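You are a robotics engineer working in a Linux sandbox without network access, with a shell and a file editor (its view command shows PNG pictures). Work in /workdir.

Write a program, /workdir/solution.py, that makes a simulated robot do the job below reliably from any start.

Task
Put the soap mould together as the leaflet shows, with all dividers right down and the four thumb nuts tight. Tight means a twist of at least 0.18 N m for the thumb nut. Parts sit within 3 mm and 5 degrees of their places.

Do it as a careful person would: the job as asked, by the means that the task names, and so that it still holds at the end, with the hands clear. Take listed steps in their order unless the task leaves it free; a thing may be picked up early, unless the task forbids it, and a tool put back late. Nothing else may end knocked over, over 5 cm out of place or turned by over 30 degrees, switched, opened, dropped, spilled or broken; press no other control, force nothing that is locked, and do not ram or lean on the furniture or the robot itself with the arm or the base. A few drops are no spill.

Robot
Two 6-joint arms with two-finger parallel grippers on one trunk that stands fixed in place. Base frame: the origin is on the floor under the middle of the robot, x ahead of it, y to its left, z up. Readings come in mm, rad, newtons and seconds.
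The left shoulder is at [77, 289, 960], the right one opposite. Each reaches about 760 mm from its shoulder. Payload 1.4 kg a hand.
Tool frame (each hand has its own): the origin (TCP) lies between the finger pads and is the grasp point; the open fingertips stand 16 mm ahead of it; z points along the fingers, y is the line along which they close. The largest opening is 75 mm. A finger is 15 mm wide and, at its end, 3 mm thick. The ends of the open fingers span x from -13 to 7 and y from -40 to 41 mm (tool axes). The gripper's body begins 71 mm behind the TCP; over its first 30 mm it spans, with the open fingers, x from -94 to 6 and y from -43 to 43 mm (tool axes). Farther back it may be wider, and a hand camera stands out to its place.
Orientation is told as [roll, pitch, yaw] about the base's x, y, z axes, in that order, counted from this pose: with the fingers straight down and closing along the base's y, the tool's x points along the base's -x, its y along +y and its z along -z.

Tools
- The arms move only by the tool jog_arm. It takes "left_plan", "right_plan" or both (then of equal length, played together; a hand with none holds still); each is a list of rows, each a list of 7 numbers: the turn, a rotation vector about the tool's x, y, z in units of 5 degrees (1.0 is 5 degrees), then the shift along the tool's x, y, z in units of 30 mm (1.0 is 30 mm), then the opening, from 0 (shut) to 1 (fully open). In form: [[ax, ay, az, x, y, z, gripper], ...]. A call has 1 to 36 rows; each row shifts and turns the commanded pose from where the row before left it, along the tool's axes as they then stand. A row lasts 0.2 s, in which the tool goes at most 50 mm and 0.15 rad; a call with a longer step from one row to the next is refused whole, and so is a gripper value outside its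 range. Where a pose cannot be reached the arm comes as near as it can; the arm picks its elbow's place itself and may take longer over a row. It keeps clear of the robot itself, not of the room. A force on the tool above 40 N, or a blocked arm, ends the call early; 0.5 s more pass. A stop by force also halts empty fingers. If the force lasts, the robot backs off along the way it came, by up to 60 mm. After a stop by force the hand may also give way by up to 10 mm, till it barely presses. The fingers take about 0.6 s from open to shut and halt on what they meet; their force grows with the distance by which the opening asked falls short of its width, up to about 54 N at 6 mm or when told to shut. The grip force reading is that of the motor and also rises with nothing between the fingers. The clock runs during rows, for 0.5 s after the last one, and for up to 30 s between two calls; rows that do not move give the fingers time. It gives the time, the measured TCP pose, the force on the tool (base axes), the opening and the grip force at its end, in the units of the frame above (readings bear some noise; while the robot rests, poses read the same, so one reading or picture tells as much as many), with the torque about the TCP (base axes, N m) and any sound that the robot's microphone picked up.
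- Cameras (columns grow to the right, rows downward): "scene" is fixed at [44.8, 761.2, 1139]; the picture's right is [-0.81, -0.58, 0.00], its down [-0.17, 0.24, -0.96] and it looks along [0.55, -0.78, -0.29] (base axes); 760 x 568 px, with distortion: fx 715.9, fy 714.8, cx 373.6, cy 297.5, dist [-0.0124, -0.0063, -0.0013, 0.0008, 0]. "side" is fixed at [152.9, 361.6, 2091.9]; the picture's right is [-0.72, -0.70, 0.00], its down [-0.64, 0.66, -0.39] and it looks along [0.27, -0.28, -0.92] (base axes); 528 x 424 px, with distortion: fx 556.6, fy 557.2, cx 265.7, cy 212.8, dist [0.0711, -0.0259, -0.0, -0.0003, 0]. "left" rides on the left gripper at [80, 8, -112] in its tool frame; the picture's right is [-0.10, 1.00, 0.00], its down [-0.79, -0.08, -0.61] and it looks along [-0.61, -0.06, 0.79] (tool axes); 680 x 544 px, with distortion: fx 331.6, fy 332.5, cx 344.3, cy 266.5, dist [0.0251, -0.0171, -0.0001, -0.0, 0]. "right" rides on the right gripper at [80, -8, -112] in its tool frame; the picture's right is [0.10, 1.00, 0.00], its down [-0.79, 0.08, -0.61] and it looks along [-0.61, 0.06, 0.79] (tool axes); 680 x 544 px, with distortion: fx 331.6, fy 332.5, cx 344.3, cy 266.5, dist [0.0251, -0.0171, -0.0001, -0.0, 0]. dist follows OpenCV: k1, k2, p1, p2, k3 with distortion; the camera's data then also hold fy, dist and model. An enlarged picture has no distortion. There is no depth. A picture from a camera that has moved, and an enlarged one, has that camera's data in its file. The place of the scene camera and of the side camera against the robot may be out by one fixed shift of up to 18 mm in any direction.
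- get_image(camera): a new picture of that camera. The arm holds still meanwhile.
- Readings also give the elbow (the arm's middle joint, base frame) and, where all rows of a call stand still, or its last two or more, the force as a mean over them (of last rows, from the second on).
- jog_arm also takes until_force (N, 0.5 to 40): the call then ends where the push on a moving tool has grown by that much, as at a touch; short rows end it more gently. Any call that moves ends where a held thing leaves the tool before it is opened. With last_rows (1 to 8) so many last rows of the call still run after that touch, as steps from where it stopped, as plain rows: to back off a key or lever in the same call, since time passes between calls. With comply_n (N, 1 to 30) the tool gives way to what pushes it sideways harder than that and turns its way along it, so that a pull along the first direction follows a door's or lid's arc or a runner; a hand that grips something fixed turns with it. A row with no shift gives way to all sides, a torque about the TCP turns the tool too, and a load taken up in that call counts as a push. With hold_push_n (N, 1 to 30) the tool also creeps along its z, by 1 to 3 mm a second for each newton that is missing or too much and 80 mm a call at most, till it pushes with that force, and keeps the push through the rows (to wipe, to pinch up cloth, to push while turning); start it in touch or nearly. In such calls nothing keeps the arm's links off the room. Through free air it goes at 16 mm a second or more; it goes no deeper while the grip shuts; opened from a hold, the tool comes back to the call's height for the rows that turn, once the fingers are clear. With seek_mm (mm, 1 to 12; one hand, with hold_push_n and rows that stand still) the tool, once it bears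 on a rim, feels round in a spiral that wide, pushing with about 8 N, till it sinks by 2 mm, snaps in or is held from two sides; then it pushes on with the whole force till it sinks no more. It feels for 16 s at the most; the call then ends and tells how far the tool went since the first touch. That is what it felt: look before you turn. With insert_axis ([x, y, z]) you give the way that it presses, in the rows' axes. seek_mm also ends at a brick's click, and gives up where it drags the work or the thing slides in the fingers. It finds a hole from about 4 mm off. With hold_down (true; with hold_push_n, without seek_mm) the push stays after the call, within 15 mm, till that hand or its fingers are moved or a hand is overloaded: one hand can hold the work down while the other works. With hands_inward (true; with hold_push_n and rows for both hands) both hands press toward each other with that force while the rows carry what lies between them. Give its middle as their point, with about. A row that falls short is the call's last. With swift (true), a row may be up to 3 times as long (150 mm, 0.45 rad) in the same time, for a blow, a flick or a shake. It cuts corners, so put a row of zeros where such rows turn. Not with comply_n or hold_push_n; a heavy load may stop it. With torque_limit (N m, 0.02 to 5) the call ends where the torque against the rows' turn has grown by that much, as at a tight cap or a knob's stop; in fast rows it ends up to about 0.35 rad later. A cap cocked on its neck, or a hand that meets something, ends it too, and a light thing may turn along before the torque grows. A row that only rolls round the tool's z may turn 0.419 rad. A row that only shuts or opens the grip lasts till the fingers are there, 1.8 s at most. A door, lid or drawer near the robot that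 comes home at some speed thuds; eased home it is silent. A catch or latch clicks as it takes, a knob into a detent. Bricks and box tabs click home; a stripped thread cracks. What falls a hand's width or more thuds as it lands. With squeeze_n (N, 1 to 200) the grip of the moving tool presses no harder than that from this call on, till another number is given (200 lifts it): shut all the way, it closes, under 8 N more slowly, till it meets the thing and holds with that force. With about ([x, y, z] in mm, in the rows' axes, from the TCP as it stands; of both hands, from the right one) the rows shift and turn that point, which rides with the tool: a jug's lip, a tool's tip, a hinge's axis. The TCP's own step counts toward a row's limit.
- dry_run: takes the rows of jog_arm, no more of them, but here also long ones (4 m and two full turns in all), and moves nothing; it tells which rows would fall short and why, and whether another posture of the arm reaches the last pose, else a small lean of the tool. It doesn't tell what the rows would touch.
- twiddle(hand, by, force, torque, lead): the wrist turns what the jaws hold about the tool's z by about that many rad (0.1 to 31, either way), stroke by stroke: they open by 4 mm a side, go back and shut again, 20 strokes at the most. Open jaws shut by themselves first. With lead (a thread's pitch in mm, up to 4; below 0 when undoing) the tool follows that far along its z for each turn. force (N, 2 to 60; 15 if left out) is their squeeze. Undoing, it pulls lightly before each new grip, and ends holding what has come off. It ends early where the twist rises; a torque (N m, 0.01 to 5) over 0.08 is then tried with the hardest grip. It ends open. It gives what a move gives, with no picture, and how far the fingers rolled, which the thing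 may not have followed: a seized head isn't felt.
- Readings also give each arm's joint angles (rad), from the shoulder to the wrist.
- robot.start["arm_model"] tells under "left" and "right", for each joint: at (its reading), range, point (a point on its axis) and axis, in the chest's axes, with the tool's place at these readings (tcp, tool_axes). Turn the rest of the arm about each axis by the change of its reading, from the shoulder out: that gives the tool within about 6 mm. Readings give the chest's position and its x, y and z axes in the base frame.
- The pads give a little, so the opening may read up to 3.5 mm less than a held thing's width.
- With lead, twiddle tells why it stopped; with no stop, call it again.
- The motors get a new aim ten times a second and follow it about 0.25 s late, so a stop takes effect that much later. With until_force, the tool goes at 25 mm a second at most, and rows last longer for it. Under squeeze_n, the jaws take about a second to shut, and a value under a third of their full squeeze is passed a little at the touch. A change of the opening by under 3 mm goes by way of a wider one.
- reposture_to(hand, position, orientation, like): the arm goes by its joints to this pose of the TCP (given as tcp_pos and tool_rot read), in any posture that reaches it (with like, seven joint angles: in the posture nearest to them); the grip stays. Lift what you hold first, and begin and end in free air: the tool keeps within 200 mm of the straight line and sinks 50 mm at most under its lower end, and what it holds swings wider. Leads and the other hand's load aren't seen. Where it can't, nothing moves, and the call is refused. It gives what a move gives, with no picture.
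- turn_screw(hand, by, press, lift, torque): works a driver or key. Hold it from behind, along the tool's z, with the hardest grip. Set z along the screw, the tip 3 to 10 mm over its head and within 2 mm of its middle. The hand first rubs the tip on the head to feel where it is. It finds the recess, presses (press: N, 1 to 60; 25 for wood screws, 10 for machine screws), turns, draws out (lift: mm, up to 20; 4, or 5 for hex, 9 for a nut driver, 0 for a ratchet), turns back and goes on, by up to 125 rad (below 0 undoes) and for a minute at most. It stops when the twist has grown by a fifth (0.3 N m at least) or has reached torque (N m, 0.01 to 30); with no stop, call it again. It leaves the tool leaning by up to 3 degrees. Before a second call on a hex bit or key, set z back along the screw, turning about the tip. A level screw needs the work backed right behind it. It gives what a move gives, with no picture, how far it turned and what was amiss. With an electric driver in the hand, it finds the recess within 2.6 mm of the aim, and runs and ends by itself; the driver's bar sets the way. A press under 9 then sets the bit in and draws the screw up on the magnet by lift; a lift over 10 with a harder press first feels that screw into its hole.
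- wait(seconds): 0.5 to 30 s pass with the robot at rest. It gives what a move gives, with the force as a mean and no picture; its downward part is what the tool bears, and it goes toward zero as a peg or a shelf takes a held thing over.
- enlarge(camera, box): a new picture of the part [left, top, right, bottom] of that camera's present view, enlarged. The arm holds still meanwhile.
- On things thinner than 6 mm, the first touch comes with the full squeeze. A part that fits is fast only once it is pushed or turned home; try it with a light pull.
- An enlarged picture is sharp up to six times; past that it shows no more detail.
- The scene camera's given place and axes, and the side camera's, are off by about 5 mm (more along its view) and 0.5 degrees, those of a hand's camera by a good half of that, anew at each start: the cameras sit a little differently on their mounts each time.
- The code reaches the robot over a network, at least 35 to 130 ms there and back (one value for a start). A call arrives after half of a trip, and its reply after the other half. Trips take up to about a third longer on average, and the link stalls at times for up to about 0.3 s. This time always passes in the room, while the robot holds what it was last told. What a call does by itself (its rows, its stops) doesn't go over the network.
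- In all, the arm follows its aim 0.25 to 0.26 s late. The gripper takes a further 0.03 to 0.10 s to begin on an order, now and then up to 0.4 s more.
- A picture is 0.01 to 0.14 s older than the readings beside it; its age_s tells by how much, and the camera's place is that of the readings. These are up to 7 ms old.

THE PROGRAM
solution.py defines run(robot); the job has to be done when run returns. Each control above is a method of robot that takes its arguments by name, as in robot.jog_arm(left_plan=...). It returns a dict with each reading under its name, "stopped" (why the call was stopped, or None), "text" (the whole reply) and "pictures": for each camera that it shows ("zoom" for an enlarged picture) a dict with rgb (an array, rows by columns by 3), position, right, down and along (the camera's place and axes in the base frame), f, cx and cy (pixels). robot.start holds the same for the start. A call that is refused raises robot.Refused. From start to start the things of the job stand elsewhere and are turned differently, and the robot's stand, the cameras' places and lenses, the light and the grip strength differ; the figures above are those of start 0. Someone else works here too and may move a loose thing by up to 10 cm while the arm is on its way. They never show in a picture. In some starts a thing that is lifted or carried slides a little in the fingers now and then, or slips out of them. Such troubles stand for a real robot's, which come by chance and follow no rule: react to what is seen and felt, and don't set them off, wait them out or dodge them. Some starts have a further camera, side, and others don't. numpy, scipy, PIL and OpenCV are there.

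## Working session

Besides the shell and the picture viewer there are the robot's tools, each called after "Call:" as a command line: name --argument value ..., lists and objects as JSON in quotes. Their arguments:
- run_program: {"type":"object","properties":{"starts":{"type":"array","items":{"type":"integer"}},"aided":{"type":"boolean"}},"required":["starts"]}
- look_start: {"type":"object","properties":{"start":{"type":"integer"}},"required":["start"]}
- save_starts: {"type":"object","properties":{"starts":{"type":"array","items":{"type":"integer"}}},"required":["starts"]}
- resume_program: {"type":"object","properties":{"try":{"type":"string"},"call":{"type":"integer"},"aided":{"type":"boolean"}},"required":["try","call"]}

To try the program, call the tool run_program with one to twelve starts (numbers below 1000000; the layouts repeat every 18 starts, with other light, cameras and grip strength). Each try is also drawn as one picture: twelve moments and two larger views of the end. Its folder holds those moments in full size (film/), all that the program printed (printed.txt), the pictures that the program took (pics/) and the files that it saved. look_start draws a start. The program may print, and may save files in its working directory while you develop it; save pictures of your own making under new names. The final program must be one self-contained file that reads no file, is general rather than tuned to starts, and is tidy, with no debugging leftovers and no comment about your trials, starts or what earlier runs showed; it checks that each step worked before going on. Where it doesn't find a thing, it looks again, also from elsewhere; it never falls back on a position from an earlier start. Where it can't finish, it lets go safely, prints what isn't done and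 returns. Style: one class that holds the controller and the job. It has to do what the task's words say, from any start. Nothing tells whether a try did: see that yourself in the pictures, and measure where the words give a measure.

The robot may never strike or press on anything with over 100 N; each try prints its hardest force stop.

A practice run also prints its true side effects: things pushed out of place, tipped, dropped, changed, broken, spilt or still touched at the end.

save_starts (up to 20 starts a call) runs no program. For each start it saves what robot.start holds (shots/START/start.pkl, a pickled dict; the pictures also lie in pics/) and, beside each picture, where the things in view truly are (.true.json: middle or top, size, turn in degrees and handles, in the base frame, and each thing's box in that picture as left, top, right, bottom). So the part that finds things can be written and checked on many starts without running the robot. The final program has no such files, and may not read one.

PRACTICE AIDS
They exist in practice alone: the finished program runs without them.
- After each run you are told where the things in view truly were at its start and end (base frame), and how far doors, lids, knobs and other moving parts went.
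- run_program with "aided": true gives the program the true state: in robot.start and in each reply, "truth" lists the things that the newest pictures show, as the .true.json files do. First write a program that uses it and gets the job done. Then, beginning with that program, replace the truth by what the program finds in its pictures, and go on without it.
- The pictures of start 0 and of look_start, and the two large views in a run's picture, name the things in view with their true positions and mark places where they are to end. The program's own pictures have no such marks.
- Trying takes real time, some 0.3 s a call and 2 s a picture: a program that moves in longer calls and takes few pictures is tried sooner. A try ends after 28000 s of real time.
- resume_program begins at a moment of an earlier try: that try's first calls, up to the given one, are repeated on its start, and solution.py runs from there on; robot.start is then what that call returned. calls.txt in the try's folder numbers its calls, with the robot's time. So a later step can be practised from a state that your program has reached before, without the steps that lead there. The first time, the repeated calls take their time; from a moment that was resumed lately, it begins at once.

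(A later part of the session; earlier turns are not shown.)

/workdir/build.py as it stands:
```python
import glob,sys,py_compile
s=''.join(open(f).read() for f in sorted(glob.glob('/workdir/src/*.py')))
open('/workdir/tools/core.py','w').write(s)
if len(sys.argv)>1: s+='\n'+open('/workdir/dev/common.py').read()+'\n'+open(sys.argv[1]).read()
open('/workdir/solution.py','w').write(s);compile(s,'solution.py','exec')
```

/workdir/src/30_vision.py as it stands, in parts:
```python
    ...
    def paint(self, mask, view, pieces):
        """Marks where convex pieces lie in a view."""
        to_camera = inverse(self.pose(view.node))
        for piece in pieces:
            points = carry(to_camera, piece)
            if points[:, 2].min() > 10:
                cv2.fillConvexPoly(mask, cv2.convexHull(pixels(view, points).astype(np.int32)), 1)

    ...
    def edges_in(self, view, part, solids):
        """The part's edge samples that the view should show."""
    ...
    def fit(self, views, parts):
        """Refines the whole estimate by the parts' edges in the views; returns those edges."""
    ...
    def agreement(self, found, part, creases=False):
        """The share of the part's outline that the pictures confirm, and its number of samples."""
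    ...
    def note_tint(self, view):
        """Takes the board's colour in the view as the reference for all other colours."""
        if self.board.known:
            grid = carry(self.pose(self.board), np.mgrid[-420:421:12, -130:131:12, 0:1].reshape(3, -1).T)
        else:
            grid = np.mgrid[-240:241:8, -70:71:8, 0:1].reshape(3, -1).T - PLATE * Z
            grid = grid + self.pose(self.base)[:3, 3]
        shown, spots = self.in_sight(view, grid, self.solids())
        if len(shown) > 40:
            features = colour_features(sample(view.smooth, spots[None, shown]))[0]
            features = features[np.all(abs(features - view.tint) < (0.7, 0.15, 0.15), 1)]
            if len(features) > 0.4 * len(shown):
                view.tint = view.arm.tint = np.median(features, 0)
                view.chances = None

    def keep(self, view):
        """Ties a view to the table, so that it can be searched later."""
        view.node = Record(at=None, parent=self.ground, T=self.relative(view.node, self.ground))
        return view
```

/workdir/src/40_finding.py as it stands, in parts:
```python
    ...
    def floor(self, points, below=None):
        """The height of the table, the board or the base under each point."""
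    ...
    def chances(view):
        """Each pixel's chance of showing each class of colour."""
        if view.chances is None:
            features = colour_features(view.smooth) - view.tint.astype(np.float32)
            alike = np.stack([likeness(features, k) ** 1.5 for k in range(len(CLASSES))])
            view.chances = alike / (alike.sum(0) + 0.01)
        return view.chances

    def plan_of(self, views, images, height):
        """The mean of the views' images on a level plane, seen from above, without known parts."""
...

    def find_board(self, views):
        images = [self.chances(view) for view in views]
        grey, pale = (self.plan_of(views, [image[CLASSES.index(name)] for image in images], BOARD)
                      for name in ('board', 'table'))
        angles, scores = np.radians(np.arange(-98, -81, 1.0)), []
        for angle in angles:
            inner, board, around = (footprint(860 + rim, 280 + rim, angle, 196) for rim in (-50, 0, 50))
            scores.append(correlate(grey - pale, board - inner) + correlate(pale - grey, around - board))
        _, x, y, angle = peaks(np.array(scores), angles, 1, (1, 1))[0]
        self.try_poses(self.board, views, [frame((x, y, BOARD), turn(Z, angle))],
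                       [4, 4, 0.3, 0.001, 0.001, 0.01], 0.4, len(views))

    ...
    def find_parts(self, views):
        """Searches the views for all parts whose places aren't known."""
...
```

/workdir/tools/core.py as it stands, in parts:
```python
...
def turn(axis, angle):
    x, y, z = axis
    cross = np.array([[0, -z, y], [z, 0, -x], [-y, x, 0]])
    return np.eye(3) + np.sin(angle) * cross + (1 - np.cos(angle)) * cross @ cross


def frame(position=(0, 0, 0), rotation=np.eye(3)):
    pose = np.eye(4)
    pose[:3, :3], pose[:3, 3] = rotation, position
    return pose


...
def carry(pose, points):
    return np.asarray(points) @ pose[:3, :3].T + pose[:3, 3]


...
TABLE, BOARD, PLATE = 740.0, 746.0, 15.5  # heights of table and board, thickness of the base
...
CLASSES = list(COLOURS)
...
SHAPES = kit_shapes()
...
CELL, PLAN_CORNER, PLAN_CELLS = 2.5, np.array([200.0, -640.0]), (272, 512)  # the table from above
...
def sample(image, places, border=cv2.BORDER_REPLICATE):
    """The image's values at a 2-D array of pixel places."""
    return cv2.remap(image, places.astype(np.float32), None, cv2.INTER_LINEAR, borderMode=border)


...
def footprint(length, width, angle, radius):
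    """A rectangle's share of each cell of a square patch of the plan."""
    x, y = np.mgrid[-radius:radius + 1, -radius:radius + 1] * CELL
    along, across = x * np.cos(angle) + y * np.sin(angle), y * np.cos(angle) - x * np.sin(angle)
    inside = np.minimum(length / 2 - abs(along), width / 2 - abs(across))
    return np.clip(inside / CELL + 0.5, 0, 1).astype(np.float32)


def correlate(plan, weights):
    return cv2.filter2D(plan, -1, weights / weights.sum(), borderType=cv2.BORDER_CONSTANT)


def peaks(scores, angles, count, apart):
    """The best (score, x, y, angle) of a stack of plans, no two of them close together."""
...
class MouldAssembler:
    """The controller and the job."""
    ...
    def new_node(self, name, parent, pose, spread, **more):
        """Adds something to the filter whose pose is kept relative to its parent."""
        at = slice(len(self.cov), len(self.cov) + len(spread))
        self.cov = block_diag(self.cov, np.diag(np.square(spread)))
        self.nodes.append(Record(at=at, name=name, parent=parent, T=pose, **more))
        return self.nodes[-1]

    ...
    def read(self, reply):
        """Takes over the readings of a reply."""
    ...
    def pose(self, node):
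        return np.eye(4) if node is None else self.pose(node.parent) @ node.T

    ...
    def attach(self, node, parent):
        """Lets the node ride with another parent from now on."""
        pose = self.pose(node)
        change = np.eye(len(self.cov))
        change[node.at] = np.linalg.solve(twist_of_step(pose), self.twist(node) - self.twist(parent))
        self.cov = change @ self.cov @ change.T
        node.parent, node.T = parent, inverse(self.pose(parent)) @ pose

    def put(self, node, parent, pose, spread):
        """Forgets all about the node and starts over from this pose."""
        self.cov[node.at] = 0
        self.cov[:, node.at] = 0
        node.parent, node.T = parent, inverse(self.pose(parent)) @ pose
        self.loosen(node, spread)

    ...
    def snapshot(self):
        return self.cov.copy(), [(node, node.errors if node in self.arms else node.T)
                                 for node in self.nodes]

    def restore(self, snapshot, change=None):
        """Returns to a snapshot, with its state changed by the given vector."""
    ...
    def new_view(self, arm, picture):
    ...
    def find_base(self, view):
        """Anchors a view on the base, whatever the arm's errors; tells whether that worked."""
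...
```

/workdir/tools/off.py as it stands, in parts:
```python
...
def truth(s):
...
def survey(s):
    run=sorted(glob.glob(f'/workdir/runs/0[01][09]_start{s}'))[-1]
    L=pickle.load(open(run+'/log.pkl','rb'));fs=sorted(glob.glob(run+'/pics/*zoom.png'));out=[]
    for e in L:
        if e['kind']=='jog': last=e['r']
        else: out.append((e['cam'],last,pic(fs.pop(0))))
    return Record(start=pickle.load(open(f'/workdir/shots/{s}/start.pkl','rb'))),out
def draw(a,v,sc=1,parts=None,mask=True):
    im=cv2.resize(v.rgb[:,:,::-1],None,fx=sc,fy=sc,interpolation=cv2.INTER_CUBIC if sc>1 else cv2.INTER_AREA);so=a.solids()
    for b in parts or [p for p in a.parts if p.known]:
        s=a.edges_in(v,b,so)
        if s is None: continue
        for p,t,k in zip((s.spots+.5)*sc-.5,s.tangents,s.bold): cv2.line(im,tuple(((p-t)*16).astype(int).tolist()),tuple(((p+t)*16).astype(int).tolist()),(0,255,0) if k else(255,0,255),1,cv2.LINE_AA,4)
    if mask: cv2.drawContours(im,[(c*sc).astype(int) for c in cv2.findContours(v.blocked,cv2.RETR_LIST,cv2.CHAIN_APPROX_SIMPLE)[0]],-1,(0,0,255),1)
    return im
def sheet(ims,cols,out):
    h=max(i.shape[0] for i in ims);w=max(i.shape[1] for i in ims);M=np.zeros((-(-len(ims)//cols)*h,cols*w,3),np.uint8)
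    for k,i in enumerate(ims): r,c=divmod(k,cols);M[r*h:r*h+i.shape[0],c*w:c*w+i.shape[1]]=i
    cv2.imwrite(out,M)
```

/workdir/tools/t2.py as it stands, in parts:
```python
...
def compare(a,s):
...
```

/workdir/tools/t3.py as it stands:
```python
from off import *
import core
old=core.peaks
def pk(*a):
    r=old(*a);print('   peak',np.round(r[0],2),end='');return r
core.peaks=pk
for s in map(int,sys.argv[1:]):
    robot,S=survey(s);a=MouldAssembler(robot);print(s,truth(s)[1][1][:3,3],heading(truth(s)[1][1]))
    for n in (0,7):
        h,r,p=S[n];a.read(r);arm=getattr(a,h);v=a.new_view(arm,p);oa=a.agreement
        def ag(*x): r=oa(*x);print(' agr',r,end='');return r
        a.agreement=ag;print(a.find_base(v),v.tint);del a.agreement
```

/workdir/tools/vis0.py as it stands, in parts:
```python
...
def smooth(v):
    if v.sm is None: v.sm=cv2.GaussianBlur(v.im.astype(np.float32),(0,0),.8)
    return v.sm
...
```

```bash
cd /workdir && python3 - <<'E'
p='/workdir/src/30_vision.py';s=open(p).read()
a=s.index("    def keep(")
s=s[:a]+'''    def keep(self, view):
        """Gives a view its own place in the filter, so that it can be searched later."""
        view.node = self.new_node('view', view.node, frame(), np.zeros(6))
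        self.attach(view.node, self.ground)
        return view

    def drop_views(self):
        kept = [node for node in self.nodes if node.name != 'view']
        self.nodes, self.cov = kept, self.cov[:kept[-1].at.stop, :kept[-1].at.stop]

'''
open(p,'w').write(s)
p='/workdir/src/40_finding.py';s=open(p).read()
a=s.index("    def find_board")
s=s[:a]+'''    def find_board(self, views):
        """Finds the board by its rim; that also tells the arms' errors far from the base."""
        grey, pale = (self.plan_of(views, [self.chances(view)[CLASSES.index(name)] for view in views],
                                   BOARD) for name in ('board', 'table'))
        angles, scores = np.radians(np.arange(-98, -81, 1.0)), []
        for angle in angles:
            inner, board, around = (footprint(860 + rim, 280 + rim, angle, 196) for rim in (-50, 0, 50))
            scores.append(correlate(grey - pale, board - inner) + correlate(pale - grey, around - board))
        _, x, y, angle = peaks(np.array(scores), angles, 1, (1, 1))[0]
        before = self.snapshot()
        self.put(self.board, self.ground, frame((x, y, BOARD), turn(Z, angle)),
                 [6, 4, 0.3, 0.001, 0.001, 0.01])
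        found = self.fit(views, [self.board, self.base])
        print('board', self.agreement(found, self.board))
        self.board.known = self.agreement(found, self.board)[0] > 0.5
        if not self.board.known:
            self.restore(before)

    def unexplained(self, view, colour):
        """Each pixel's chance of showing something of this colour other than base and pegs."""
        covered = np.zeros_like(view.blocked)
        if colour in ('pine', 'white'):
            self.paint(covered, view, [carry(self.pose(self.base), self.base.shape.corners)])
        return self.chances(view)[CLASSES.index(colour)] * (1 - np.float32(0.6) * covered)

    def guesses(self, kind, views):
        """Likely poses of parts of a kind, best first, each with its look-alike."""
        shape, found = SHAPES[kind], []
        images = [self.unexplained(view, shape.colour) for view in views]
        for lying in (0, 1) if kind != 'nut' else (0,):
            length, width, height = shape.size[[0, 1 + lying, 2 - lying]]
            low, high = (self.plan_of(views, images, BOARD - 3 + share * height)
                         for share in (0.4, 0.85))
            solid = np.sqrt(low * high)
            angles = np.radians(np.arange(0, 180, 2.5 if kind != 'nut' else 180))
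            radius, scores = int(length / 2 / CELL) + 22, []
            for angle in angles:
                body, near, around = (footprint(length + rim, width + more * rim, angle, radius)
                                      for rim, more in ((-2, 0.5), (6, 3), (24, 1.5)))
                scores.append(correlate(solid, body) - correlate(solid, np.maximum(around - near, 0)))
            for score, x, y, angle in peaks(np.array(scores), angles, 4, (length, width + 24)):
                centre = (x, y, self.floor([x, y])[0] + height / 2)
                rolls = (lying * np.pi / 2, lying * np.pi / 2 + np.pi)
                found.append((score - 0.1 * lying,
                              [frame(centre, turn(Z, angle) @ turn(X, roll)) for roll in rolls]))
        return sorted(found, key=lambda guess: -guess[0])

    def merit(self, found, part):
        """How well the pictures bear a part out, by its edges and by its colour within and around."""
        inside, outside = [], []
        for edges in found:
            if edges.part is part:
                image = self.unexplained(edges.view, part.shape.colour)
                own = edges.bold & (edges.colours == CLASSES.index(part.shape.colour))
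                mask = np.zeros_like(edges.view.blocked)
                self.paint(mask, edges.view, [carry(self.pose(part), part.shape.corners)])
                spots = edges.spots[own] + 4 * edges.normals[own]
                if own.any():
                    beyond = sample(mask, spots[None])[0] == 0
                    outside += list(sample(image, spots[None])[0][beyond])
                    inside += list(sample(image, (edges.spots - 2.5 * edges.normals)[None, own])[0])
        share, count = self.agreement(found, part, True)
        self.dbg = np.array([share, np.mean(inside or [0]), np.mean(outside or [0]), count])
        return (share + np.mean(inside) - np.mean(outside or [0])) / 2 if count > 15 and inside else 0

    def trial(self, part, views, pose, spread):
        """Fits the part from this pose without keeping anything; gives the merit and the pose."""
        before = self.snapshot()
        self.put(part, self.ground, pose, spread)
        solids = self.solids(part)
        shown = [(self.edges_in(view, part, solids), view) for view in views]
        shown = [(len(edges.spots) * np.ptp(edges.spots, axis=0).max(), view)
                 for edges, view in shown if edges is not None]
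        found = self.fit([view for _, view in sorted(shown, key=lambda pair: -pair[0])[:3]], [part])
        result = Record(merit=self.merit(found, part), T=part.T, dbg=self.dbg)
        self.restore(before)
        return result

    def find_part(self, part, views):
        """Searches the views for a part whose place isn't known."""
        spread = [3, 3, 3, 0.1, 0.1, 0.001] if part.name == 'nut' else [5, 3, 3, 0.12, 0.02, 0.025]
        trials = []
        for score, poses in self.guesses(part.name, views)[:4]:
            if score > 0.12 and all(trial.merit < 0.72 for trial in trials):
                trials += [self.trial(part, views, pose, spread) for pose in poses]
                print('    ', part.name, '%.2f' % score, poses[0][:3, 3], *[(round(t.merit, 2), t.dbg) for t in trials[-2:]])
        best = max(trials, key=lambda trial: trial.merit, default=None)
        if best and best.merit > 0.45:
            self.put(part, self.ground, self.pose(self.ground) @ best.T, np.multiply(spread, 0.6))
            part.known = True
            part.merit = best.merit

E
'''
s=s[:-2]
open(p,'w').write(s)
p='/workdir/tools/t2.py';s=open(p).read()
s=s.replace("""            if len(V)==2:
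                a.find_board(V);print('board',a.last)
        t1=time.time();a.find_parts(V)""","""        a.find_board(V)
        for v in V: a.note_tint(v)
        t1=time.time()
        for p in sorted(a.kit,key=lambda p:['short divider','long divider','side','end','nut'].index(p.name)): a.find_part(p,V)""")
s=s.replace("compare(a,s),[l","' '.join('%.2f'%getattr(p,'merit',0) for p in a.kit),compare(a,s),[l").replace("d>2.5","d>4")
open(p,'w').write(s)
E
cat > tools/all2.sh <<'E'
export OMP_NUM_THREADS=1
python3 tools/t2.py $1 0 1 2 3 4 5 6 7 8 > v/o1.txt 2>&1 & python3 tools/t2.py $1 9 10 11 12 13 14 15 16 17 > v/o2.txt 2>&1; wait; cat v/o1.txt v/o2.txt
E
python3 build.py && export OMP_NUM_THREADS=1 && python3 tools/t2.py 0,2,3 0 | sed 's/np.float64//g;s/array//g'; python3 tools/t3.py 7; sh tools/all2.sh 0,2,3
```

```text
  File "<stdin>", line 17
    s=s[:a]+'''    def find_board(self, views):
            ^
SyntaxError: unterminated triple-quoted string literal (detected at line 108)
bash: unexpected EOF while looking for matching `''
```

```bash
cd /workdir && python3 - <<'EOF'
p='/workdir/src/30_vision.py';s=open(p).read()
a=s.index("    def keep(")
s=s[:a]+'''    def keep(self, view):
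        """Gives a view its own place in the filter, so that it can be searched later."""
        view.node = self.new_node('view', view.node, frame(), np.zeros(6))
        self.attach(view.node, self.ground)
        return view

    def drop_views(self):
        kept = [node for node in self.nodes if node.name != 'view']
        self.nodes, self.cov = kept, self.cov[:kept[-1].at.stop, :kept[-1].at.stop]

'''
open(p,'w').write(s)
p='/workdir/src/40_finding.py';s=open(p).read()
a=s.index("    def find_board")
s=s[:a]+'''    def find_board(self, views):
        """Finds the board by its rim; that also tells the arms' errors far from the base."""
        grey, pale = (self.plan_of(views, [self.chances(view)[CLASSES.index(name)] for view in views],
                                   BOARD) for name in ('board', 'table'))
        angles, scores = np.radians(np.arange(-98, -81, 1.0)), []
        for angle in angles:
            inner, board, around = (footprint(860 + rim, 280 + rim, angle, 196) for rim in (-50, 0, 50))
            scores.append(correlate(grey - pale, board - inner) + correlate(pale - grey, around - board))
        _, x, y, angle = peaks(np.array(scores), angles, 1, (1, 1))[0]
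        before = self.snapshot()
        self.put(self.board, self.ground, frame((x, y, BOARD), turn(Z, angle)),
                 [6, 4, 0.3, 0.001, 0.001, 0.01])
        found = self.fit(views, [self.board, self.base])
        print('board', self.agreement(found, self.board))
        self.board.known = self.agreement(found, self.board)[0] > 0.5
        if not self.board.known:
            self.restore(before)

    def unexplained(self, view, colour):
        """Each pixel's chance of showing something of this colour other than base and pegs."""
        covered = np.zeros_like(view.blocked)
        if colour in ('pine', 'white'):
            self.paint(covered, view, [carry(self.pose(self.base), self.base.shape.corners)])
        return self.chances(view)[CLASSES.index(colour)] * (1 - np.float32(0.6) * covered)

    def guesses(self, kind, views):
        """Likely poses of parts of a kind, best first, each with its look-alike."""
        shape, found = SHAPES[kind], []
        images = [self.unexplained(view, shape.colour) for view in views]
        for lying in (0, 1) if kind != 'nut' else (0,):
            length, width, height = shape.size[[0, 1 + lying, 2 - lying]]
            low, high = (self.plan_of(views, images, BOARD - 3 + share * height)
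                         for share in (0.4, 0.85))
            solid = np.sqrt(low * high)
            angles = np.radians(np.arange(0, 180, 2.5 if kind != 'nut' else 180))
            radius, scores = int(length / 2 / CELL) + 22, []
            for angle in angles:
                body, near, around = (footprint(length + rim, width + more * rim, angle, radius)
                                      for rim, more in ((-2, 0.5), (6, 3), (24, 1.5)))
                scores.append(correlate(solid, body) - correlate(solid, np.maximum(around - near, 0)))
            for score, x, y, angle in peaks(np.array(scores), angles, 4, (length, width + 24)):
                centre = (x, y, self.floor([x, y])[0] + height / 2)
                rolls = (lying * np.pi / 2, lying * np.pi / 2 + np.pi)
                found.append((score - 0.1 * lying,
                              [frame(centre, turn(Z, angle) @ turn(X, roll)) for roll in rolls]))
        return sorted(found, key=lambda guess: -guess[0])

    def merit(self, found, part):
        """How well the pictures bear a part out, by its edges and by its colour within and around."""
        inside, outside = [], []
        for edges in found:
            if edges.part is part:
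                image = self.unexplained(edges.view, part.shape.colour)
                own = edges.bold & (edges.colours == CLASSES.index(part.shape.colour))
                mask = np.zeros_like(edges.view.blocked)
                self.paint(mask, edges.view, [carry(self.pose(part), part.shape.corners)])
                spots = edges.spots[own] + 4 * edges.normals[own]
                if own.any():
                    beyond = sample(mask, spots[None])[0] == 0
                    outside += list(sample(image, spots[None])[0][beyond])
                    inside += list(sample(image, (edges.spots - 2.5 * edges.normals)[None, own])[0])
        share, count = self.agreement(found, part, True)
        self.dbg = np.array([share, np.mean(inside or [0]), np.mean(outside or [0]), count])
        return (share + np.mean(inside) - np.mean(outside or [0])) / 2 if count > 15 and inside else 0

    def trial(self, part, views, pose, spread):
        """Fits the part from this pose without keeping anything; gives the merit and the pose."""
        before = self.snapshot()
        self.put(part, self.ground, pose, spread)
        solids = self.solids(part)
        shown = [(self.edges_in(view, part, solids), view) for view in views]
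        shown = [(len(edges.spots) * np.ptp(edges.spots, axis=0).max(), view)
                 for edges, view in shown if edges is not None]
        found = self.fit([view for _, view in sorted(shown, key=lambda pair: -pair[0])[:3]], [part])
        result = Record(merit=self.merit(found, part), T=part.T, dbg=self.dbg)
        self.restore(before)
        return result

    def find_part(self, part, views):
        """Searches the views for a part whose place isn't known."""
        spread = [3, 3, 3, 0.1, 0.1, 0.001] if part.name == 'nut' else [5, 3, 3, 0.12, 0.02, 0.025]
        trials = []
        for score, poses in self.guesses(part.name, views)[:4]:
            if score > 0.12 and all(trial.merit < 0.72 for trial in trials):
                trials += [self.trial(part, views, pose, spread) for pose in poses]
                print('    ', part.name, '%.2f' % score, poses[0][:3, 3], *[(round(t.merit, 2), t.dbg) for t in trials[-2:]])
        best = max(trials, key=lambda trial: trial.merit, default=None)
        if best and best.merit > 0.45:
            self.put(part, self.ground, self.pose(self.ground) @ best.T, np.multiply(spread, 0.6))
            part.known = True
            part.merit = best.merit

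'''
open(p,'w').write(s)
p='/workdir/tools/t2.py';s=open(p).read()
s=s.replace("""            if len(V)==2:
                a.find_board(V);print('board',a.last)
        t1=time.time();a.find_parts(V)""","""        a.find_board(V)
        for v in V: a.note_tint(v)
        t1=time.time()
        for p in sorted(a.kit,key=lambda p:['short divider','long divider','side','end','nut'].index(p.name)): a.find_part(p,V)""")
s=s.replace("compare(a,s),[l","' '.join('%.2f'%getattr(p,'merit',0) for p in a.kit),compare(a,s),[l").replace("d>2.5","d>4")
open(p,'w').write(s)
EOF
cat > tools/all2.sh <<'EOF'
export OMP_NUM_THREADS=1
python3 tools/t2.py $1 0 1 2 3 4 5 6 7 8 > v/o1.txt 2>&1 & python3 tools/t2.py $1 9 10 11 12 13 14 15 16 17 > v/o2.txt 2>&1; wait; cat v/o1.txt v/o2.txt
EOF
python3 build.py && export OMP_NUM_THREADS=1 && python3 tools/t2.py 0,2,3 0 | sed 's/np.float64//g;s/array//g'; python3 tools/t3.py 7; sh tools/all2.sh 0,2,3
```

```text
0 3.1 17.1 0.72 0.76 0.71 0.59 0.71 0.80 0.88 0.68 0.67 0.60 0.52 ['end d=10.4 tilt 1/4 ', 'side d=4.2 tilt 2/0 FLIP', 'short divider d=5.2 tilt 4/0 ', 'nut d=5.9 tilt 1/0 ', 'nut d=6.8 tilt 1/0 ', 'nut d=4.7 tilt 1/0 '] []
2 0.98/358 9 0.97/377 3 0.84/238 10 0.76/196 board ((0.6923365314594632), 967)
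     short divider 0.76 [ 460.   -215.    773.77] ((0.8), ([  0.72,   0.96,   0.08, 471.  ])) ((0.76), ([  0.64,   0.96,   0.08, 485.  ]))
     short divider 0.70 [455.   267.5  773.77] ((0.88), ([  0.82,   0.98,   0.04, 567.  ])) ((0.82), ([  0.7 ,   0.98,   0.04, 581.  ]))
     long divider 0.52 [535.   325.   773.77] ((0.71), ([  0.76,   0.7 ,   0.04, 913.  ])) ((0.65), ([  0.66,   0.67,   0.04, 877.  ]))
     long divider 0.49 [562.5  335.   748.27] ((0.43), ([  0.34,   0.62,   0.1 , 671.  ])) ((0.45), ([  0.37,   0.61,   0.09, 689.  ]))
     long divider 0.33 [875. 140. 768.] ((0.19), ([  0.21,   0.53,   0.36, 952.  ])) ((0.18), ([  0.22,   0.5 ,   0.35, 925.  ]))
     long divider 0.32 [370. 285. 768.] ((0.58), ([  0.8 ,   0.64,   0.28, 386.  ])) ((0.61), ([  0.84,   0.64,   0.26, 375.  ]))
     side 0.52 [662.5  327.5  765.77] ((0.59), ([  0.71,   0.63,   0.17, 918.  ])) ((0.59), ([  0.76,   0.61,   0.19, 768.  ]))
     side 0.44 [685.   335.   751.67] ((0.48), ([  0.45,   0.67,   0.15, 881.  ])) ((0.47), ([  0.47,   0.64,   0.17, 718.  ]))
     side 0.35 [592.5  325.   765.77] ((0.71), ([  0.81,   0.7 ,   0.1 , 775.  ])) ((0.69), ([  0.77,   0.72,   0.11, 652.  ]))
     side 0.34 [615.   332.5  751.67] ((0.43), ([  0.42,   0.64,   0.19, 843.  ])) ((0.46), ([  0.45,   0.63,   0.17, 678.  ]))
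     side 0.52 [662.5  327.5  765.77] ((0.59), ([  0.71,   0.63,   0.17, 918.  ])) ((0.59), ([  0.76,   0.61,   0.19, 768.  ]))
     side 0.44 [682.5  332.5  751.67] ((0.5), ([  0.47,   0.68,   0.14, 894.  ])) ((0.5), ([  0.49,   0.66,   0.15, 734.  ]))
     side 0.29 [660.   210.   765.77] ((0.42), ([  0.45,   0.51,   0.13, 641.  ])) ((0.44), ([  0.48,   0.53,   0.12, 553.  ]))
     side 0.24 [657.5    7.5  781.73] ((0.1), ([  0.15,   0.08,   0.03, 452.  ])) ((0.12), ([  0.24,   0.03,   0.03, 355.  ]))
     end 0.70 [ 587.5  -240.    765.77] ((0.72), ([  0.74,   0.83,   0.13, 800.  ])) ((0.69), ([  0.68,   0.83,   0.13, 604.  ]))
     end 0.57 [ 727.5 -287.5  760. ] ((0.76), ([  0.69,   0.85,   0.  , 892.  ])) ((0.73), ([  0.66,   0.82,   0.01, 720.  ]))
     nut 0.77 [ 532.5  -177.5   754.27] ((0.67), ([  0.69,   0.83,   0.18, 134.  ])) ((0.61), ([  0.46,   0.86,   0.09, 190.  ]))
     nut 0.71 [ 532.5  -392.5   754.27] ((0.68), ([  0.7 ,   0.86,   0.2 , 133.  ])) ((0.57), ([  0.48,   0.84,   0.18, 190.  ]))
     nut 0.65 [ 507.5  -227.5   754.27] ((0.6), ([  0.6 ,   0.78,   0.17, 120.  ])) ((0.55), ([  0.35,   0.81,   0.07, 154.  ]))
     nut 0.59 [357.5 322.5 748.5] ((0.49), ([ 0.41,  0.92,  0.35, 53.  ])) ((0.47), ([ 0.35,  0.97,  0.38, 63.  ]))
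     nut 0.77 [ 532.5  -177.5   754.27] ((0.67), ([  0.69,   0.83,   0.18, 134.  ])) ((0.61), ([  0.46,   0.86,   0.09, 190.  ]))
     nut 0.65 [ 507.5  -227.5   754.27] ((0.6), ([  0.6 ,   0.78,   0.17, 120.  ])) ((0.55), ([  0.35,   0.81,   0.07, 154.  ]))
     nut 0.59 [357.5 322.5 748.5] ((0.49), ([ 0.41,  0.92,  0.35, 53.  ])) ((0.47), ([ 0.35,  0.97,  0.38, 63.  ]))
     nut 0.54 [ 402.5 -580.   748.5] ((0.21), ([ 0.21,  0.91,  0.71, 41.  ])) ((0.17), ([ 0.21,  0.83,  0.7 , 52.  ]))
     nut 0.65 [ 507.5  -227.5   754.27] ((0.6), ([  0.6 ,   0.78,   0.17, 120.  ])) ((0.55), ([  0.35,   0.81,   0.07, 154.  ]))
     nut 0.59 [357.5 322.5 748.5] ((0.49), ([ 0.41,  0.92,  0.35, 53.  ])) ((0.47), ([ 0.35,  0.97,  0.38, 63.  ]))
     nut 0.54 [ 402.5 -580.   748.5] ((0.21), ([ 0.21,  0.91,  0.71, 41.  ])) ((0.17), ([ 0.21,  0.83,  0.7 , 52.  ]))
     nut 0.52 [ 357.5 -305.   748.5] ((0.34), ([  0.3 ,   0.76,   0.39, 101.  ])) ((0.26), ([  0.23,   0.69,   0.41, 126.  ]))
     nut 0.59 [357.5 322.5 748.5] ((0.49), ([ 0.41,  0.92,  0.35, 53.  ])) ((0.47), ([ 0.35,  0.97,  0.38, 63.  ]))
     nut 0.54 [ 402.5 -580.   748.5] ((0.21), ([ 0.21,  0.91,  0.71, 41.  ])) ((0.17), ([ 0.21,  0.83,  0.7 , 52.  ]))
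     nut 0.52 [ 357.5 -305.   748.5] ((0.34), ([  0.3 ,   0.76,   0.39, 101.  ])) ((0.26), ([  0.23,   0.69,   0.41, 126.  ]))
     nut 0.50 [ 577.5 -440.   748.5] ((0.52), ([  0.62,   0.86,   0.45, 152.  ])) ((0.41), ([  0.41,   0.84,   0.44, 188.  ]))

7 [531.  -61.  761.5] -1.5533430342749532
   peak [  0.42 470.    -7.5    1.54] agr (np.float64(0.26657307802366326), 476) agr (np.float64(0.23777267057686471), 478) agr (np.float64(0.2402410184217938), 417)False [ 4.9  0.  -0.1]
   peak [  0.64 522.5  -55.     1.61] agr (np.float64(0.970486359968487), 438)True [ 5.08  0.03 -0.04]
0 3.2 17.2 0.72 0.76 0.71 0.59 0.71 0.80 0.88 0.68 0.67 0.60 0.52 ['end d=10.4 tilt 1/4 ', 'side d=4.2 tilt 2/0 FLIP', 'short divider d=5.2 tilt 4/0 ', 'nut d=5.9 tilt 1/0 ', 'nut d=6.8 tilt 1/0 ', 'nut d=4.7 tilt 1/0 '] []
1 3.1 18.0 0.78 0.66 0.76 0.58 0.57 0.77 0.55 0.61 0.53 0.53 0.00 ['board MISSING', 'long divider d=5.4 tilt 1/0 ', 'end d=10.6 tilt 3/3 ', 'end d=10.9 tilt 5/3 ', 'side d=7.5 tilt 1/0 FLIP', 'side d=8.4 tilt 4/4 ', 'short divider d=4.9 tilt 0/0 ', 'nut d=9.0 tilt 0/0 ', 'nut d=8.5 tilt 1/0 ', 'nut d=5.8 tilt 1/0 ', 'nut d=155.0 tilt 0/0 '] []
2 3.1 17.0 0.74 0.80 0.67 0.67 0.67 0.81 0.87 0.71 0.58 0.57 0.54 ['end d=4.3 tilt 3/3 ', 'side d=1.2 tilt 3/2 FLIP', 'nut d=4.9 tilt 179/0 ', 'nut d=5.0 tilt 180/0 ', 'nut d=6.8 tilt 1/0 '] []
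3 3.1 17.6 0.74 0.83 0.77 0.58 0.67 0.76 0.71 0.69 0.67 0.65 0.57 ['long divider d=467.0 tilt 162/0 ', 'side d=8.9 tilt 0/0 ', 'side d=8.9 tilt 2/2 ', 'short divider d=5.0 tilt 0/0 ', 'nut d=3.5 tilt 179/0 '] []
4 3.1 15.9 0.86 0.70 0.72 0.81 0.73 0.90 0.89 0.74 0.70 0.63 0.58 ['end d=10.9 tilt 1/0 ', 'side d=5.0 tilt 86/93 ', 'nut d=8.3 tilt 2/0 ', 'nut d=5.8 tilt 0/0 ', 'nut d=7.0 tilt 1/0 '] []
5 3.1 17.3 0.73 0.59 0.60 0.52 0.00 0.77 0.57 0.66 0.61 0.57 0.53 ['board MISSING', 'long divider MISSING', 'end d=7.0 tilt 2/0 ', 'end d=11.8 tilt 3/0 ', 'side d=8.0 tilt 2/0 FLIP', 'side d=11.2 tilt 14/0 FLIP', 'nut d=11.6 tilt 1/0 ', 'nut d=9.5 tilt 1/0 ', 'nut d=10.0 tilt 2/0 ', 'nut d=6.5 tilt 1/0 '] []
6 2.8 13.3 0.74 0.75 0.77 0.81 0.73 0.91 0.85 0.87 0.85 0.63 0.00 ['long divider d=5.7 tilt 1/0 ', 'end d=7.4 tilt 1/3 ', 'side d=6.4 tilt 7/0 ', 'side d=11.9 tilt 6/5 ', 'nut d=186.8 tilt 2/0 '] []
7 4.2 16.0 0.74 0.67 0.68 0.59 0.51 0.71 0.65 0.70 0.67 0.62 0.59 ['board MISSING', 'end d=7.1 tilt 1/0 ', 'end d=7.8 tilt 2/0 ', 'side d=7.7 tilt 0/0 ', 'short divider d=8.0 tilt 0/0 ', 'nut d=11.1 tilt 1/0 ', 'nut d=9.1 tilt 1/0 ', 'nut d=10.8 tilt 1/0 ', 'nut d=10.3 tilt 1/0 '] ['!! no base 0', '!! no base 2', '9 0.96/298 !! no base 3']
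8 2.9 16.8 0.82 0.00 0.67 0.50 0.00 0.67 0.00 0.62 0.49 0.00 0.00 ['board MISSING', 'long divider MISSING', 'end d=173.3 tilt 2/0 ', 'side d=8.9 tilt 1/0 ', 'short divider d=480.0 tilt 0/0 ', 'nut d=119.2 tilt 1/0 ', 'nut d=4.4 tilt 1/0 ', 'nut d=75.3 tilt 1/0 ', 'nut d=5.8 tilt 1/0 '] []
9 3.3 18.4 0.67 0.58 0.69 0.58 0.49 0.78 0.69 0.73 0.71 0.61 0.00 ['board MISSING', 'long divider d=5.6 tilt 1/0 ', 'side d=31.9 tilt 0/0 FLIP', 'side d=10.3 tilt 1/0 ', 'nut d=4.3 tilt 1/0 ', 'nut d=74.0 tilt 1/0 ', 'nut d=4.7 tilt 1/0 '] []
10 3.1 15.3 0.92 0.76 0.76 0.78 0.72 0.95 0.65 0.86 0.87 0.85 0.70 ['long divider d=4.6 tilt 1/0 ', 'end d=4.2 tilt 19/20 FLIP', 'side d=4.9 tilt 2/0 FLIP', 'side d=5.6 tilt 1/0 ', 'short divider d=8.5 tilt 179/0 '] []
11 3.0 17.2 0.79 0.74 0.62 0.50 0.00 0.48 0.48 0.60 0.55 0.53 0.00 ['board MISSING', 'long divider MISSING', 'end d=8.5 tilt 2/0 ', 'end d=9.8 tilt 3/6 ', 'side d=9.2 tilt 3/0 ', 'short divider d=7.0 tilt 0/0 ', 'short divider d=6.8 tilt 1/0 ', 'nut d=9.8 tilt 1/0 ', 'nut d=7.6 tilt 1/0 ', 'nut d=9.8 tilt 0/0 ', 'nut d=99.7 tilt 1/0 '] []
12 2.9 17.5 0.80 0.00 0.53 0.00 0.00 0.00 0.00 0.56 0.56 0.52 0.00 ['board MISSING', 'long divider MISSING', 'end d=254.5 tilt 0/4 FLIP', 'end d=8.5 tilt 0/0 ', 'side d=199.1 tilt 2/0 ', 'side d=4.1 tilt 2/2 ', 'short divider MISSING', 'short divider MISSING', 'nut d=11.6 tilt 1/0 ', 'nut d=10.8 tilt 1/0 ', 'nut d=12.3 tilt 0/0 ', 'nut d=115.7 tilt 0/90 '] []
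13 3.2 17.5 0.78 0.71 0.76 0.73 0.58 0.86 0.67 0.70 0.68 0.59 0.50 ['long divider d=11.8 tilt 21/0 ', 'short divider d=4.0 tilt 12/0 ', 'nut d=5.9 tilt 179/0 ', 'nut d=4.1 tilt 179/0 ', 'nut d=4.6 tilt 1/0 '] []
14 3.0 16.0 0.80 0.82 0.52 0.48 0.00 0.75 0.00 0.81 0.73 0.62 0.00 ['board MISSING', 'long divider MISSING', 'end d=8.0 tilt 1/0 ', 'end d=10.2 tilt 3/3 ', 'short divider d=481.7 tilt 0/0 ', 'short divider d=4.1 tilt 0/0 ', 'nut d=6.6 tilt 1/0 ', 'nut d=5.1 tilt 1/0 ', 'nut d=7.6 tilt 1/0 ', 'nut d=114.5 tilt 1/42 '] []
15 2.9 17.5 0.72 0.67 0.67 0.45 0.00 0.54 0.00 0.48 0.53 0.00 0.00 ['board MISSING', 'long divider MISSING', 'end d=38.5 tilt 5/3 ', 'end d=25.8 tilt 2/0 ', 'side d=5.0 tilt 1/0 ', 'short divider d=481.7 tilt 0/0 ', 'nut d=640.4 tilt 180/0 ', 'nut d=526.0 tilt 180/0 ', 'nut d=761.0 tilt 180/90 ', 'nut d=587.1 tilt 180/0 '] []
16 2.8 16.1 0.84 0.73 0.71 0.67 0.60 0.93 0.82 0.79 0.76 0.70 0.65 ['long divider d=4.1 tilt 1/0 ', 'end d=6.3 tilt 4/4 ', 'end d=9.5 tilt 2/3 ', 'side d=5.7 tilt 4/0 ', 'side d=10.0 tilt 2/3 ', 'nut d=5.3 tilt 1/0 ', 'nut d=4.4 tilt 0/0 '] []
17 2.9 16.0 0.69 0.67 0.83 0.74 0.62 0.94 0.77 0.90 0.65 0.64 0.62 ['long divider d=4.5 tilt 1/0 ', 'side d=7.7 tilt 5/4 ', 'short divider d=4.1 tilt 2/0 '] []
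```

```bash
cd /workdir && cat > tools/t4.py <<'EOF'
from off import *
s=int(sys.argv[2]);USE=[int(x) for x in sys.argv[1].split(',')]
robot,S=survey(s);a=MouldAssembler(robot);V=[];ok={}
for n in [k+7*h for k in USE for h in(0,1)]:
    h,r,p=S[n];a.read(r);arm=getattr(a,h);v=a.new_view(arm,p)
    if not ok.get(h):
        ok[h]=a.find_base(v)
        if not ok[h]: print('!! no base',n);continue
    else:
        a.note_tint(v);f=a.fit([v],[p for p in a.parts if p.known]);print(n,'%.2f/%d'%a.agreement(f,a.base),end=' ')
    V.append(a.keep(v));print(v.tint,arm.errors[:6]*1e3)
rgb=np.dstack([a.plan_of(V,[v.smooth[...,c] for v in V],746) for c in(2,1,0)])
ch=np.dstack([255*a.plan_of(V,[a.chances(v)[CLASSES.index(c)] for v in V],746) for c in('board','table','pine')])
a.find_board(V);print(a.pose(a.board)[:3,3]-a.pose(a.base)[:3,3],truth(s)[0][1][:3,3]-truth(s)[1][1][:3,3])
sheet([np.clip(x[::-1,::-1],0,255).astype(np.uint8) for x in(rgb,ch)]+[np.zeros((2,2,3),np.uint8)]+[draw(a,v,.75,[a.base,a.board]) for v in V[:6]],3,'v/a.png')
EOF
python3 tools/t4.py 0,2,3 12
```

```text
[ 4.94  0.09 -0.13] [-0.5  -1.51 -1.16 30.5  -3.27  0.72]
[ 5.28  0.07 -0.08] [  6.23  -5.28  -4.1  -35.76  48.56 -12.27]
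2 0.90/372 [ 5.31  0.05 -0.07] [-8.37  2.9  -4.42 31.21 -5.79 -0.96]
9 0.97/293 [ 5.37  0.06 -0.08] [ -4.68  -3.4   -7.09 -37.32  44.25 -30.99]
3 0.64/52 [ 5.2   0.05 -0.07] [-13.    -0.83  -2.34  37.24  -0.66  24.05]
10 0.78/76 [ 5.33  0.07 -0.08] [  4.64   8.72  -8.22 -47.16  44.92 -18.15]
board (np.float64(0.2252248515579819), 606)
[ 4.22 40.07 18.51] [ 12.    9.  -15.5]
```

View /workdir/v/a.png

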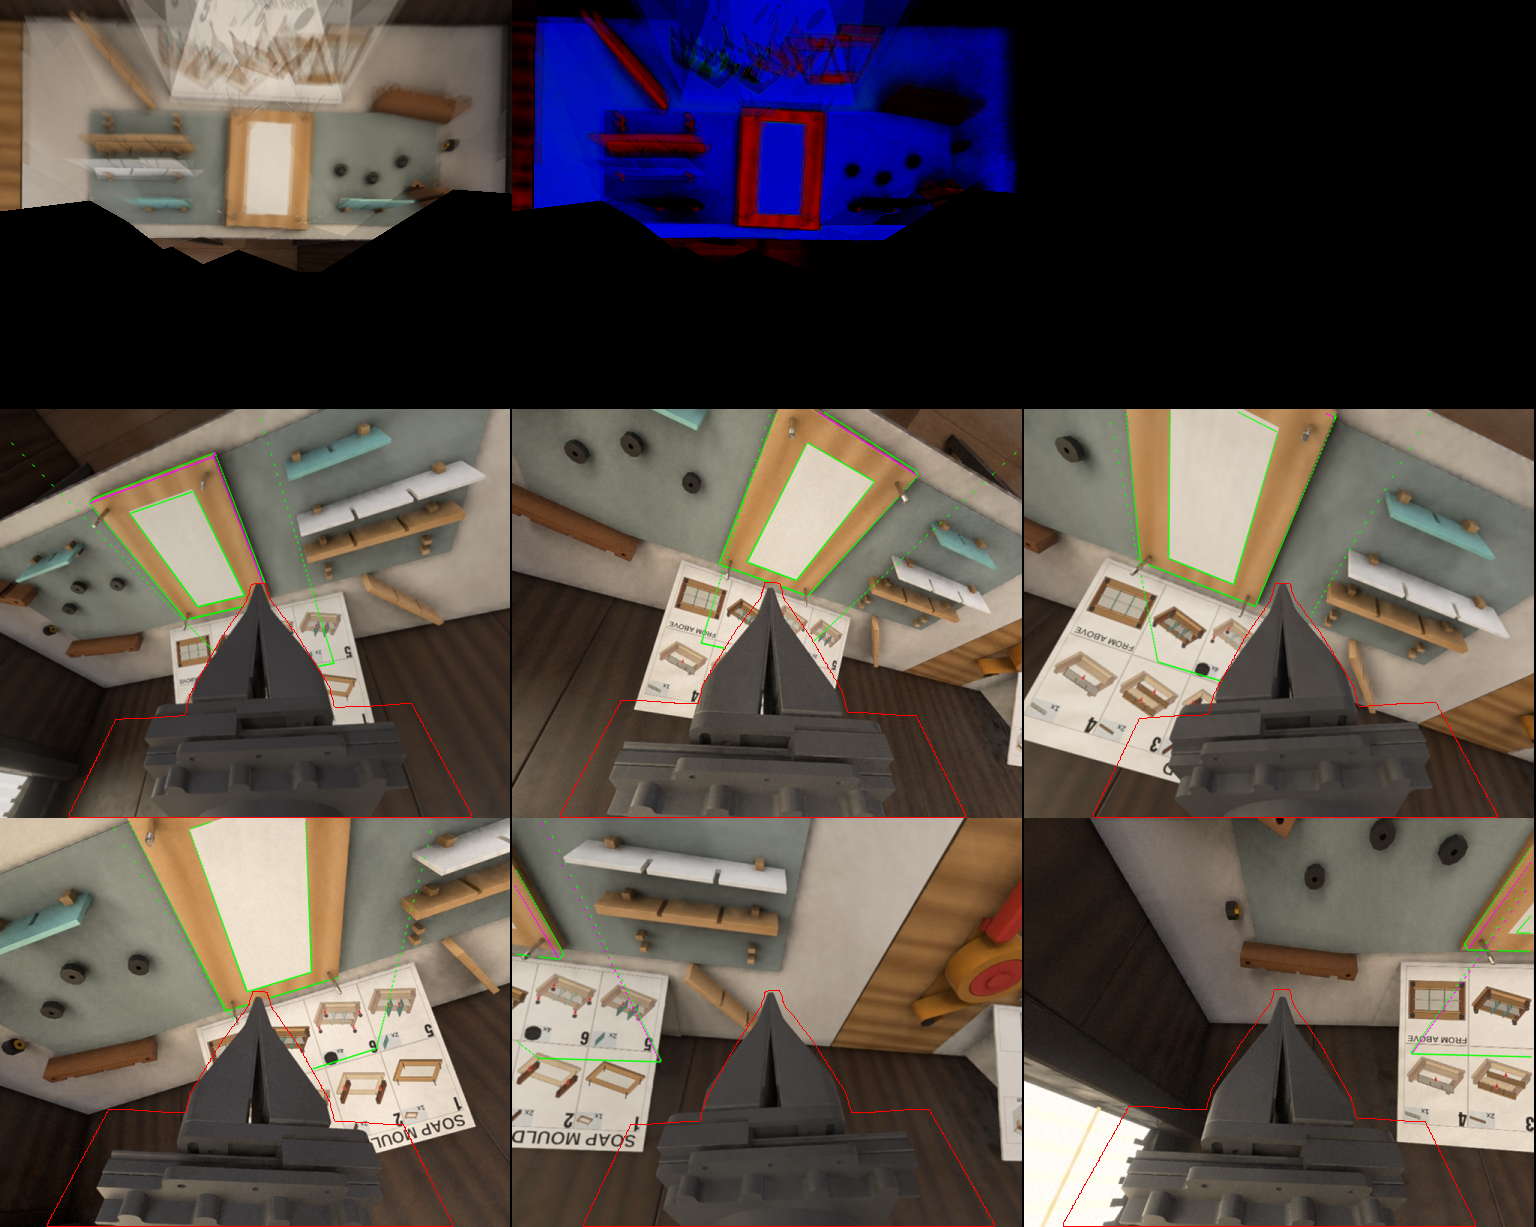

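```bash
cd /workdir && sed -i 's/np.mgrid\[-240:241:8, -70:71:8, 0:1\]/np.mgrid[-80:61:8, -300:301:8, 0:1]/' src/30_vision.py && python3 build.py && sh tools/all2.sh 0,2,3
```

```text
0 3.1 15.5 0.90 0.87 0.71 0.59 0.72 0.92 0.88 0.88 0.83 0.83 0.68 ['end d=5.0 tilt 2/4 ', 'nut d=5.4 tilt 2/0 '] []
1 3.1 14.3 0.91 0.82 0.86 0.77 0.72 0.94 0.86 0.90 0.86 0.89 0.84 ['long divider d=5.5 tilt 1/0 ', 'side d=5.1 tilt 7/0 ', 'side d=9.7 tilt 4/4 '] []
2 2.9 14.7 0.89 0.80 0.68 0.68 0.68 0.92 0.87 0.84 0.81 0.73 0.69 ['end d=4.2 tilt 3/3 ', 'side d=1.5 tilt 3/2 FLIP'] []
3 2.8 13.2 0.93 0.89 0.82 0.75 0.61 0.92 0.85 0.85 0.85 0.88 0.87 ['long divider d=4.3 tilt 8/0 '] []
4 2.7 12.5 0.82 0.92 0.73 0.82 0.74 0.95 0.89 0.90 0.85 0.89 0.89 ['side d=4.7 tilt 86/93 ', 'nut d=4.4 tilt 1/0 ', 'nut d=5.2 tilt 1/0 '] []
5 2.6 12.5 0.80 0.83 0.80 0.75 0.64 0.93 0.87 0.91 0.84 0.82 0.83 ['long divider d=5.5 tilt 1/0 ', 'end d=4.6 tilt 0/0 ', 'side d=7.4 tilt 7/0 ', 'side d=9.7 tilt 3/0 '] []
6 2.5 11.7 0.87 0.86 0.78 0.82 0.75 0.93 0.85 0.87 0.88 0.84 0.66 ['long divider d=5.9 tilt 1/0 ', 'side d=5.9 tilt 7/0 ', 'side d=12.1 tilt 6/5 ', 'nut d=5.0 tilt 2/0 '] []
7 3.5 11.7 0.81 0.84 0.81 0.70 0.68 0.92 0.89 0.77 0.81 0.88 0.77 [] ['!! no base 0', '!! no base 2', '9 0.96/298 !! no base 3']
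8 2.6 12.6 0.94 0.81 0.84 0.76 0.67 0.95 0.83 0.84 0.88 0.88 0.86 ['long divider d=6.2 tilt 1/0 ', 'side d=6.6 tilt 3/0 ', 'short divider d=7.3 tilt 0/0 '] []
9 3.1 14.9 0.90 0.84 0.80 0.49 0.77 0.94 0.88 0.83 0.88 0.77 0.82 ['side d=34.6 tilt 1/0 '] []
10 3.0 15.0 0.92 0.76 0.77 0.77 0.77 0.95 0.69 0.86 0.87 0.85 0.69 ['end d=3.7 tilt 19/20 FLIP', 'short divider d=72.7 tilt 179/0 '] []
11 3.1 14.9 0.91 0.86 0.77 0.72 0.60 0.90 0.78 0.86 0.88 0.88 0.65 ['long divider d=10.8 tilt 17/0 ', 'end d=4.7 tilt 2/6 ', 'side d=4.5 tilt 3/4 ', 'nut d=5.6 tilt 3/0 '] []
12 2.8 16.2 0.86 0.00 0.66 0.56 0.57 0.71 0.64 0.81 0.83 0.73 0.00 ['long divider d=6.6 tilt 1/0 ', 'end d=255.6 tilt 0/4 FLIP', 'side d=5.1 tilt 1/0 ', 'side d=9.8 tilt 2/2 ', 'short divider d=4.2 tilt 1/0 ', 'nut d=123.0 tilt 2/90 '] []
13 2.9 14.1 0.87 0.78 0.76 0.72 0.56 0.86 0.70 0.87 0.87 0.88 0.66 ['long divider d=11.0 tilt 159/0 ', 'short divider d=1.0 tilt 179/0 '] []
14 2.6 12.2 0.88 0.86 0.77 0.77 0.82 0.93 0.80 0.82 0.88 0.76 0.60 ['short divider d=9.5 tilt 180/0 ', 'nut d=3.7 tilt 2/42 '] []
15 2.5 14.4 0.73 0.72 0.73 0.64 0.67 0.76 0.48 0.47 0.59 0.47 0.00 ['board MISSING', 'long divider d=535.7 tilt 166/0 ', 'end d=38.2 tilt 5/3 ', 'end d=25.9 tilt 2/0 ', 'side d=7.3 tilt 1/0 ', 'short divider d=31.8 tilt 6/0 ', 'short divider d=7.1 tilt 1/0 ', 'nut d=113.5 tilt 1/0 ', 'nut d=11.8 tilt 1/0 ', 'nut d=236.1 tilt 1/90 ', 'nut d=52.3 tilt 1/0 '] []
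16 2.7 14.6 0.84 0.72 0.72 0.68 0.64 0.92 0.83 0.79 0.75 0.69 0.66 ['long divider d=4.1 tilt 1/0 ', 'end d=7.8 tilt 5/4 ', 'end d=9.6 tilt 2/3 ', 'side d=5.5 tilt 3/0 ', 'side d=8.9 tilt 2/3 ', 'nut d=4.7 tilt 1/0 ', 'nut d=4.9 tilt 1/0 '] []
17 2.8 13.3 0.87 0.88 0.83 0.73 0.62 0.94 0.71 0.81 0.79 0.90 0.82 ['long divider d=4.4 tilt 1/0 ', 'side d=7.7 tilt 5/4 '] []
```

```bash
cd /workdir && cat > tools/t5.py <<'EOF'
from off import *
ims=[]
for s,n in [tuple(map(int,x.split(':'))) for x in sys.argv[1:]]:
    robot,S=survey(s);a=MouldAssembler(robot)
    h,r,p=S[n];a.read(r);arm=getattr(a,h);v=a.new_view(arm,p);of=a.fit;st={}
    def fit(*x):
        if 'a' not in st: st['a']=draw(a,v,.75,[a.base],False)
        r=of(*x)
        if 'b' not in st: st['b']=draw(a,v,.75,[a.base],False);print(s,n,a.agreement(r,a.base),v.tint,arm.errors[:6]*1e3)
        return r
    a.fit=fit;a.find_base(v);ims+=[st['a'][:260],st['b'][:260]]
sheet(ims,4,'v/a.png')
EOF
python3 tools/t5.py 7:0 12:0 15:0 15:7 6:0 16:0; python3 tools/t4.py 0,2,3 15 | head -8;python3 tools/t5.py 7:0 12:0 15:0 15:7 6:0 16:0 >/dev/null
```

```text
7 0 (np.float64(0.267179149359148), 477) [ 4.71  0.02 -0.1 ] [ -0.22  -2.3   -1.48 -34.62 -22.79   7.  ]
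12 0 (np.float64(0.7920413144204905), 457) [ 4.73 -0.01 -0.1 ] [-0.69 -1.24 -0.92 27.03 -7.75  2.9 ]
15 0 (np.float64(0.97773600923656), 390) [ 4.76  0.   -0.08] [  4.79  -6.63  -4.73 -16.15 -10.38 -10.62]
15 7 (np.float64(0.7065298445616266), 357) [ 4.88  0.   -0.05] [  -7.07    2.82    2.6    38.75 -128.93   42.14]
6 0 (np.float64(0.985084993694482), 456) [ 4.73  0.05 -0.14] [ 0.57  0.47  0.36 27.79 45.68 -7.07]
16 0 (np.float64(0.9344164123310847), 464) [ 4.86 -0.01 -0.09] [-0.89 -3.94 -2.67  4.36 27.36 -1.33]
[ 4.76  0.   -0.08] [  4.79  -6.63  -4.73 -16.15 -10.38 -10.62]
[ 4.88  0.01 -0.06] [-20.63  -7.76  -1.93 108.71 -32.77 -40.53]
2 0.98/336 [ 4.82  0.   -0.08] [  2.57 -17.42 -10.31  -4.   -25.84 -66.32]
9 0.60/485 [ 4.78  0.   -0.06] [-24.51 -11.31  -6.84 102.17 -45.28 -32.7 ]
3 0.86/325 [ 4.72  0.02 -0.05] [ 19.48  -6.58 -10.2   -8.68 -19.51 -18.04]
10 0.41/144 [ 4.69  0.   -0.06] [-28.14  -5.3  -14.    94.75 -47.86 -80.1 ]
board (np.float64(0.41076075908338194), 948)
[ -99.58 -102.92   18.52] [-30.   -1.  -15.5]
```

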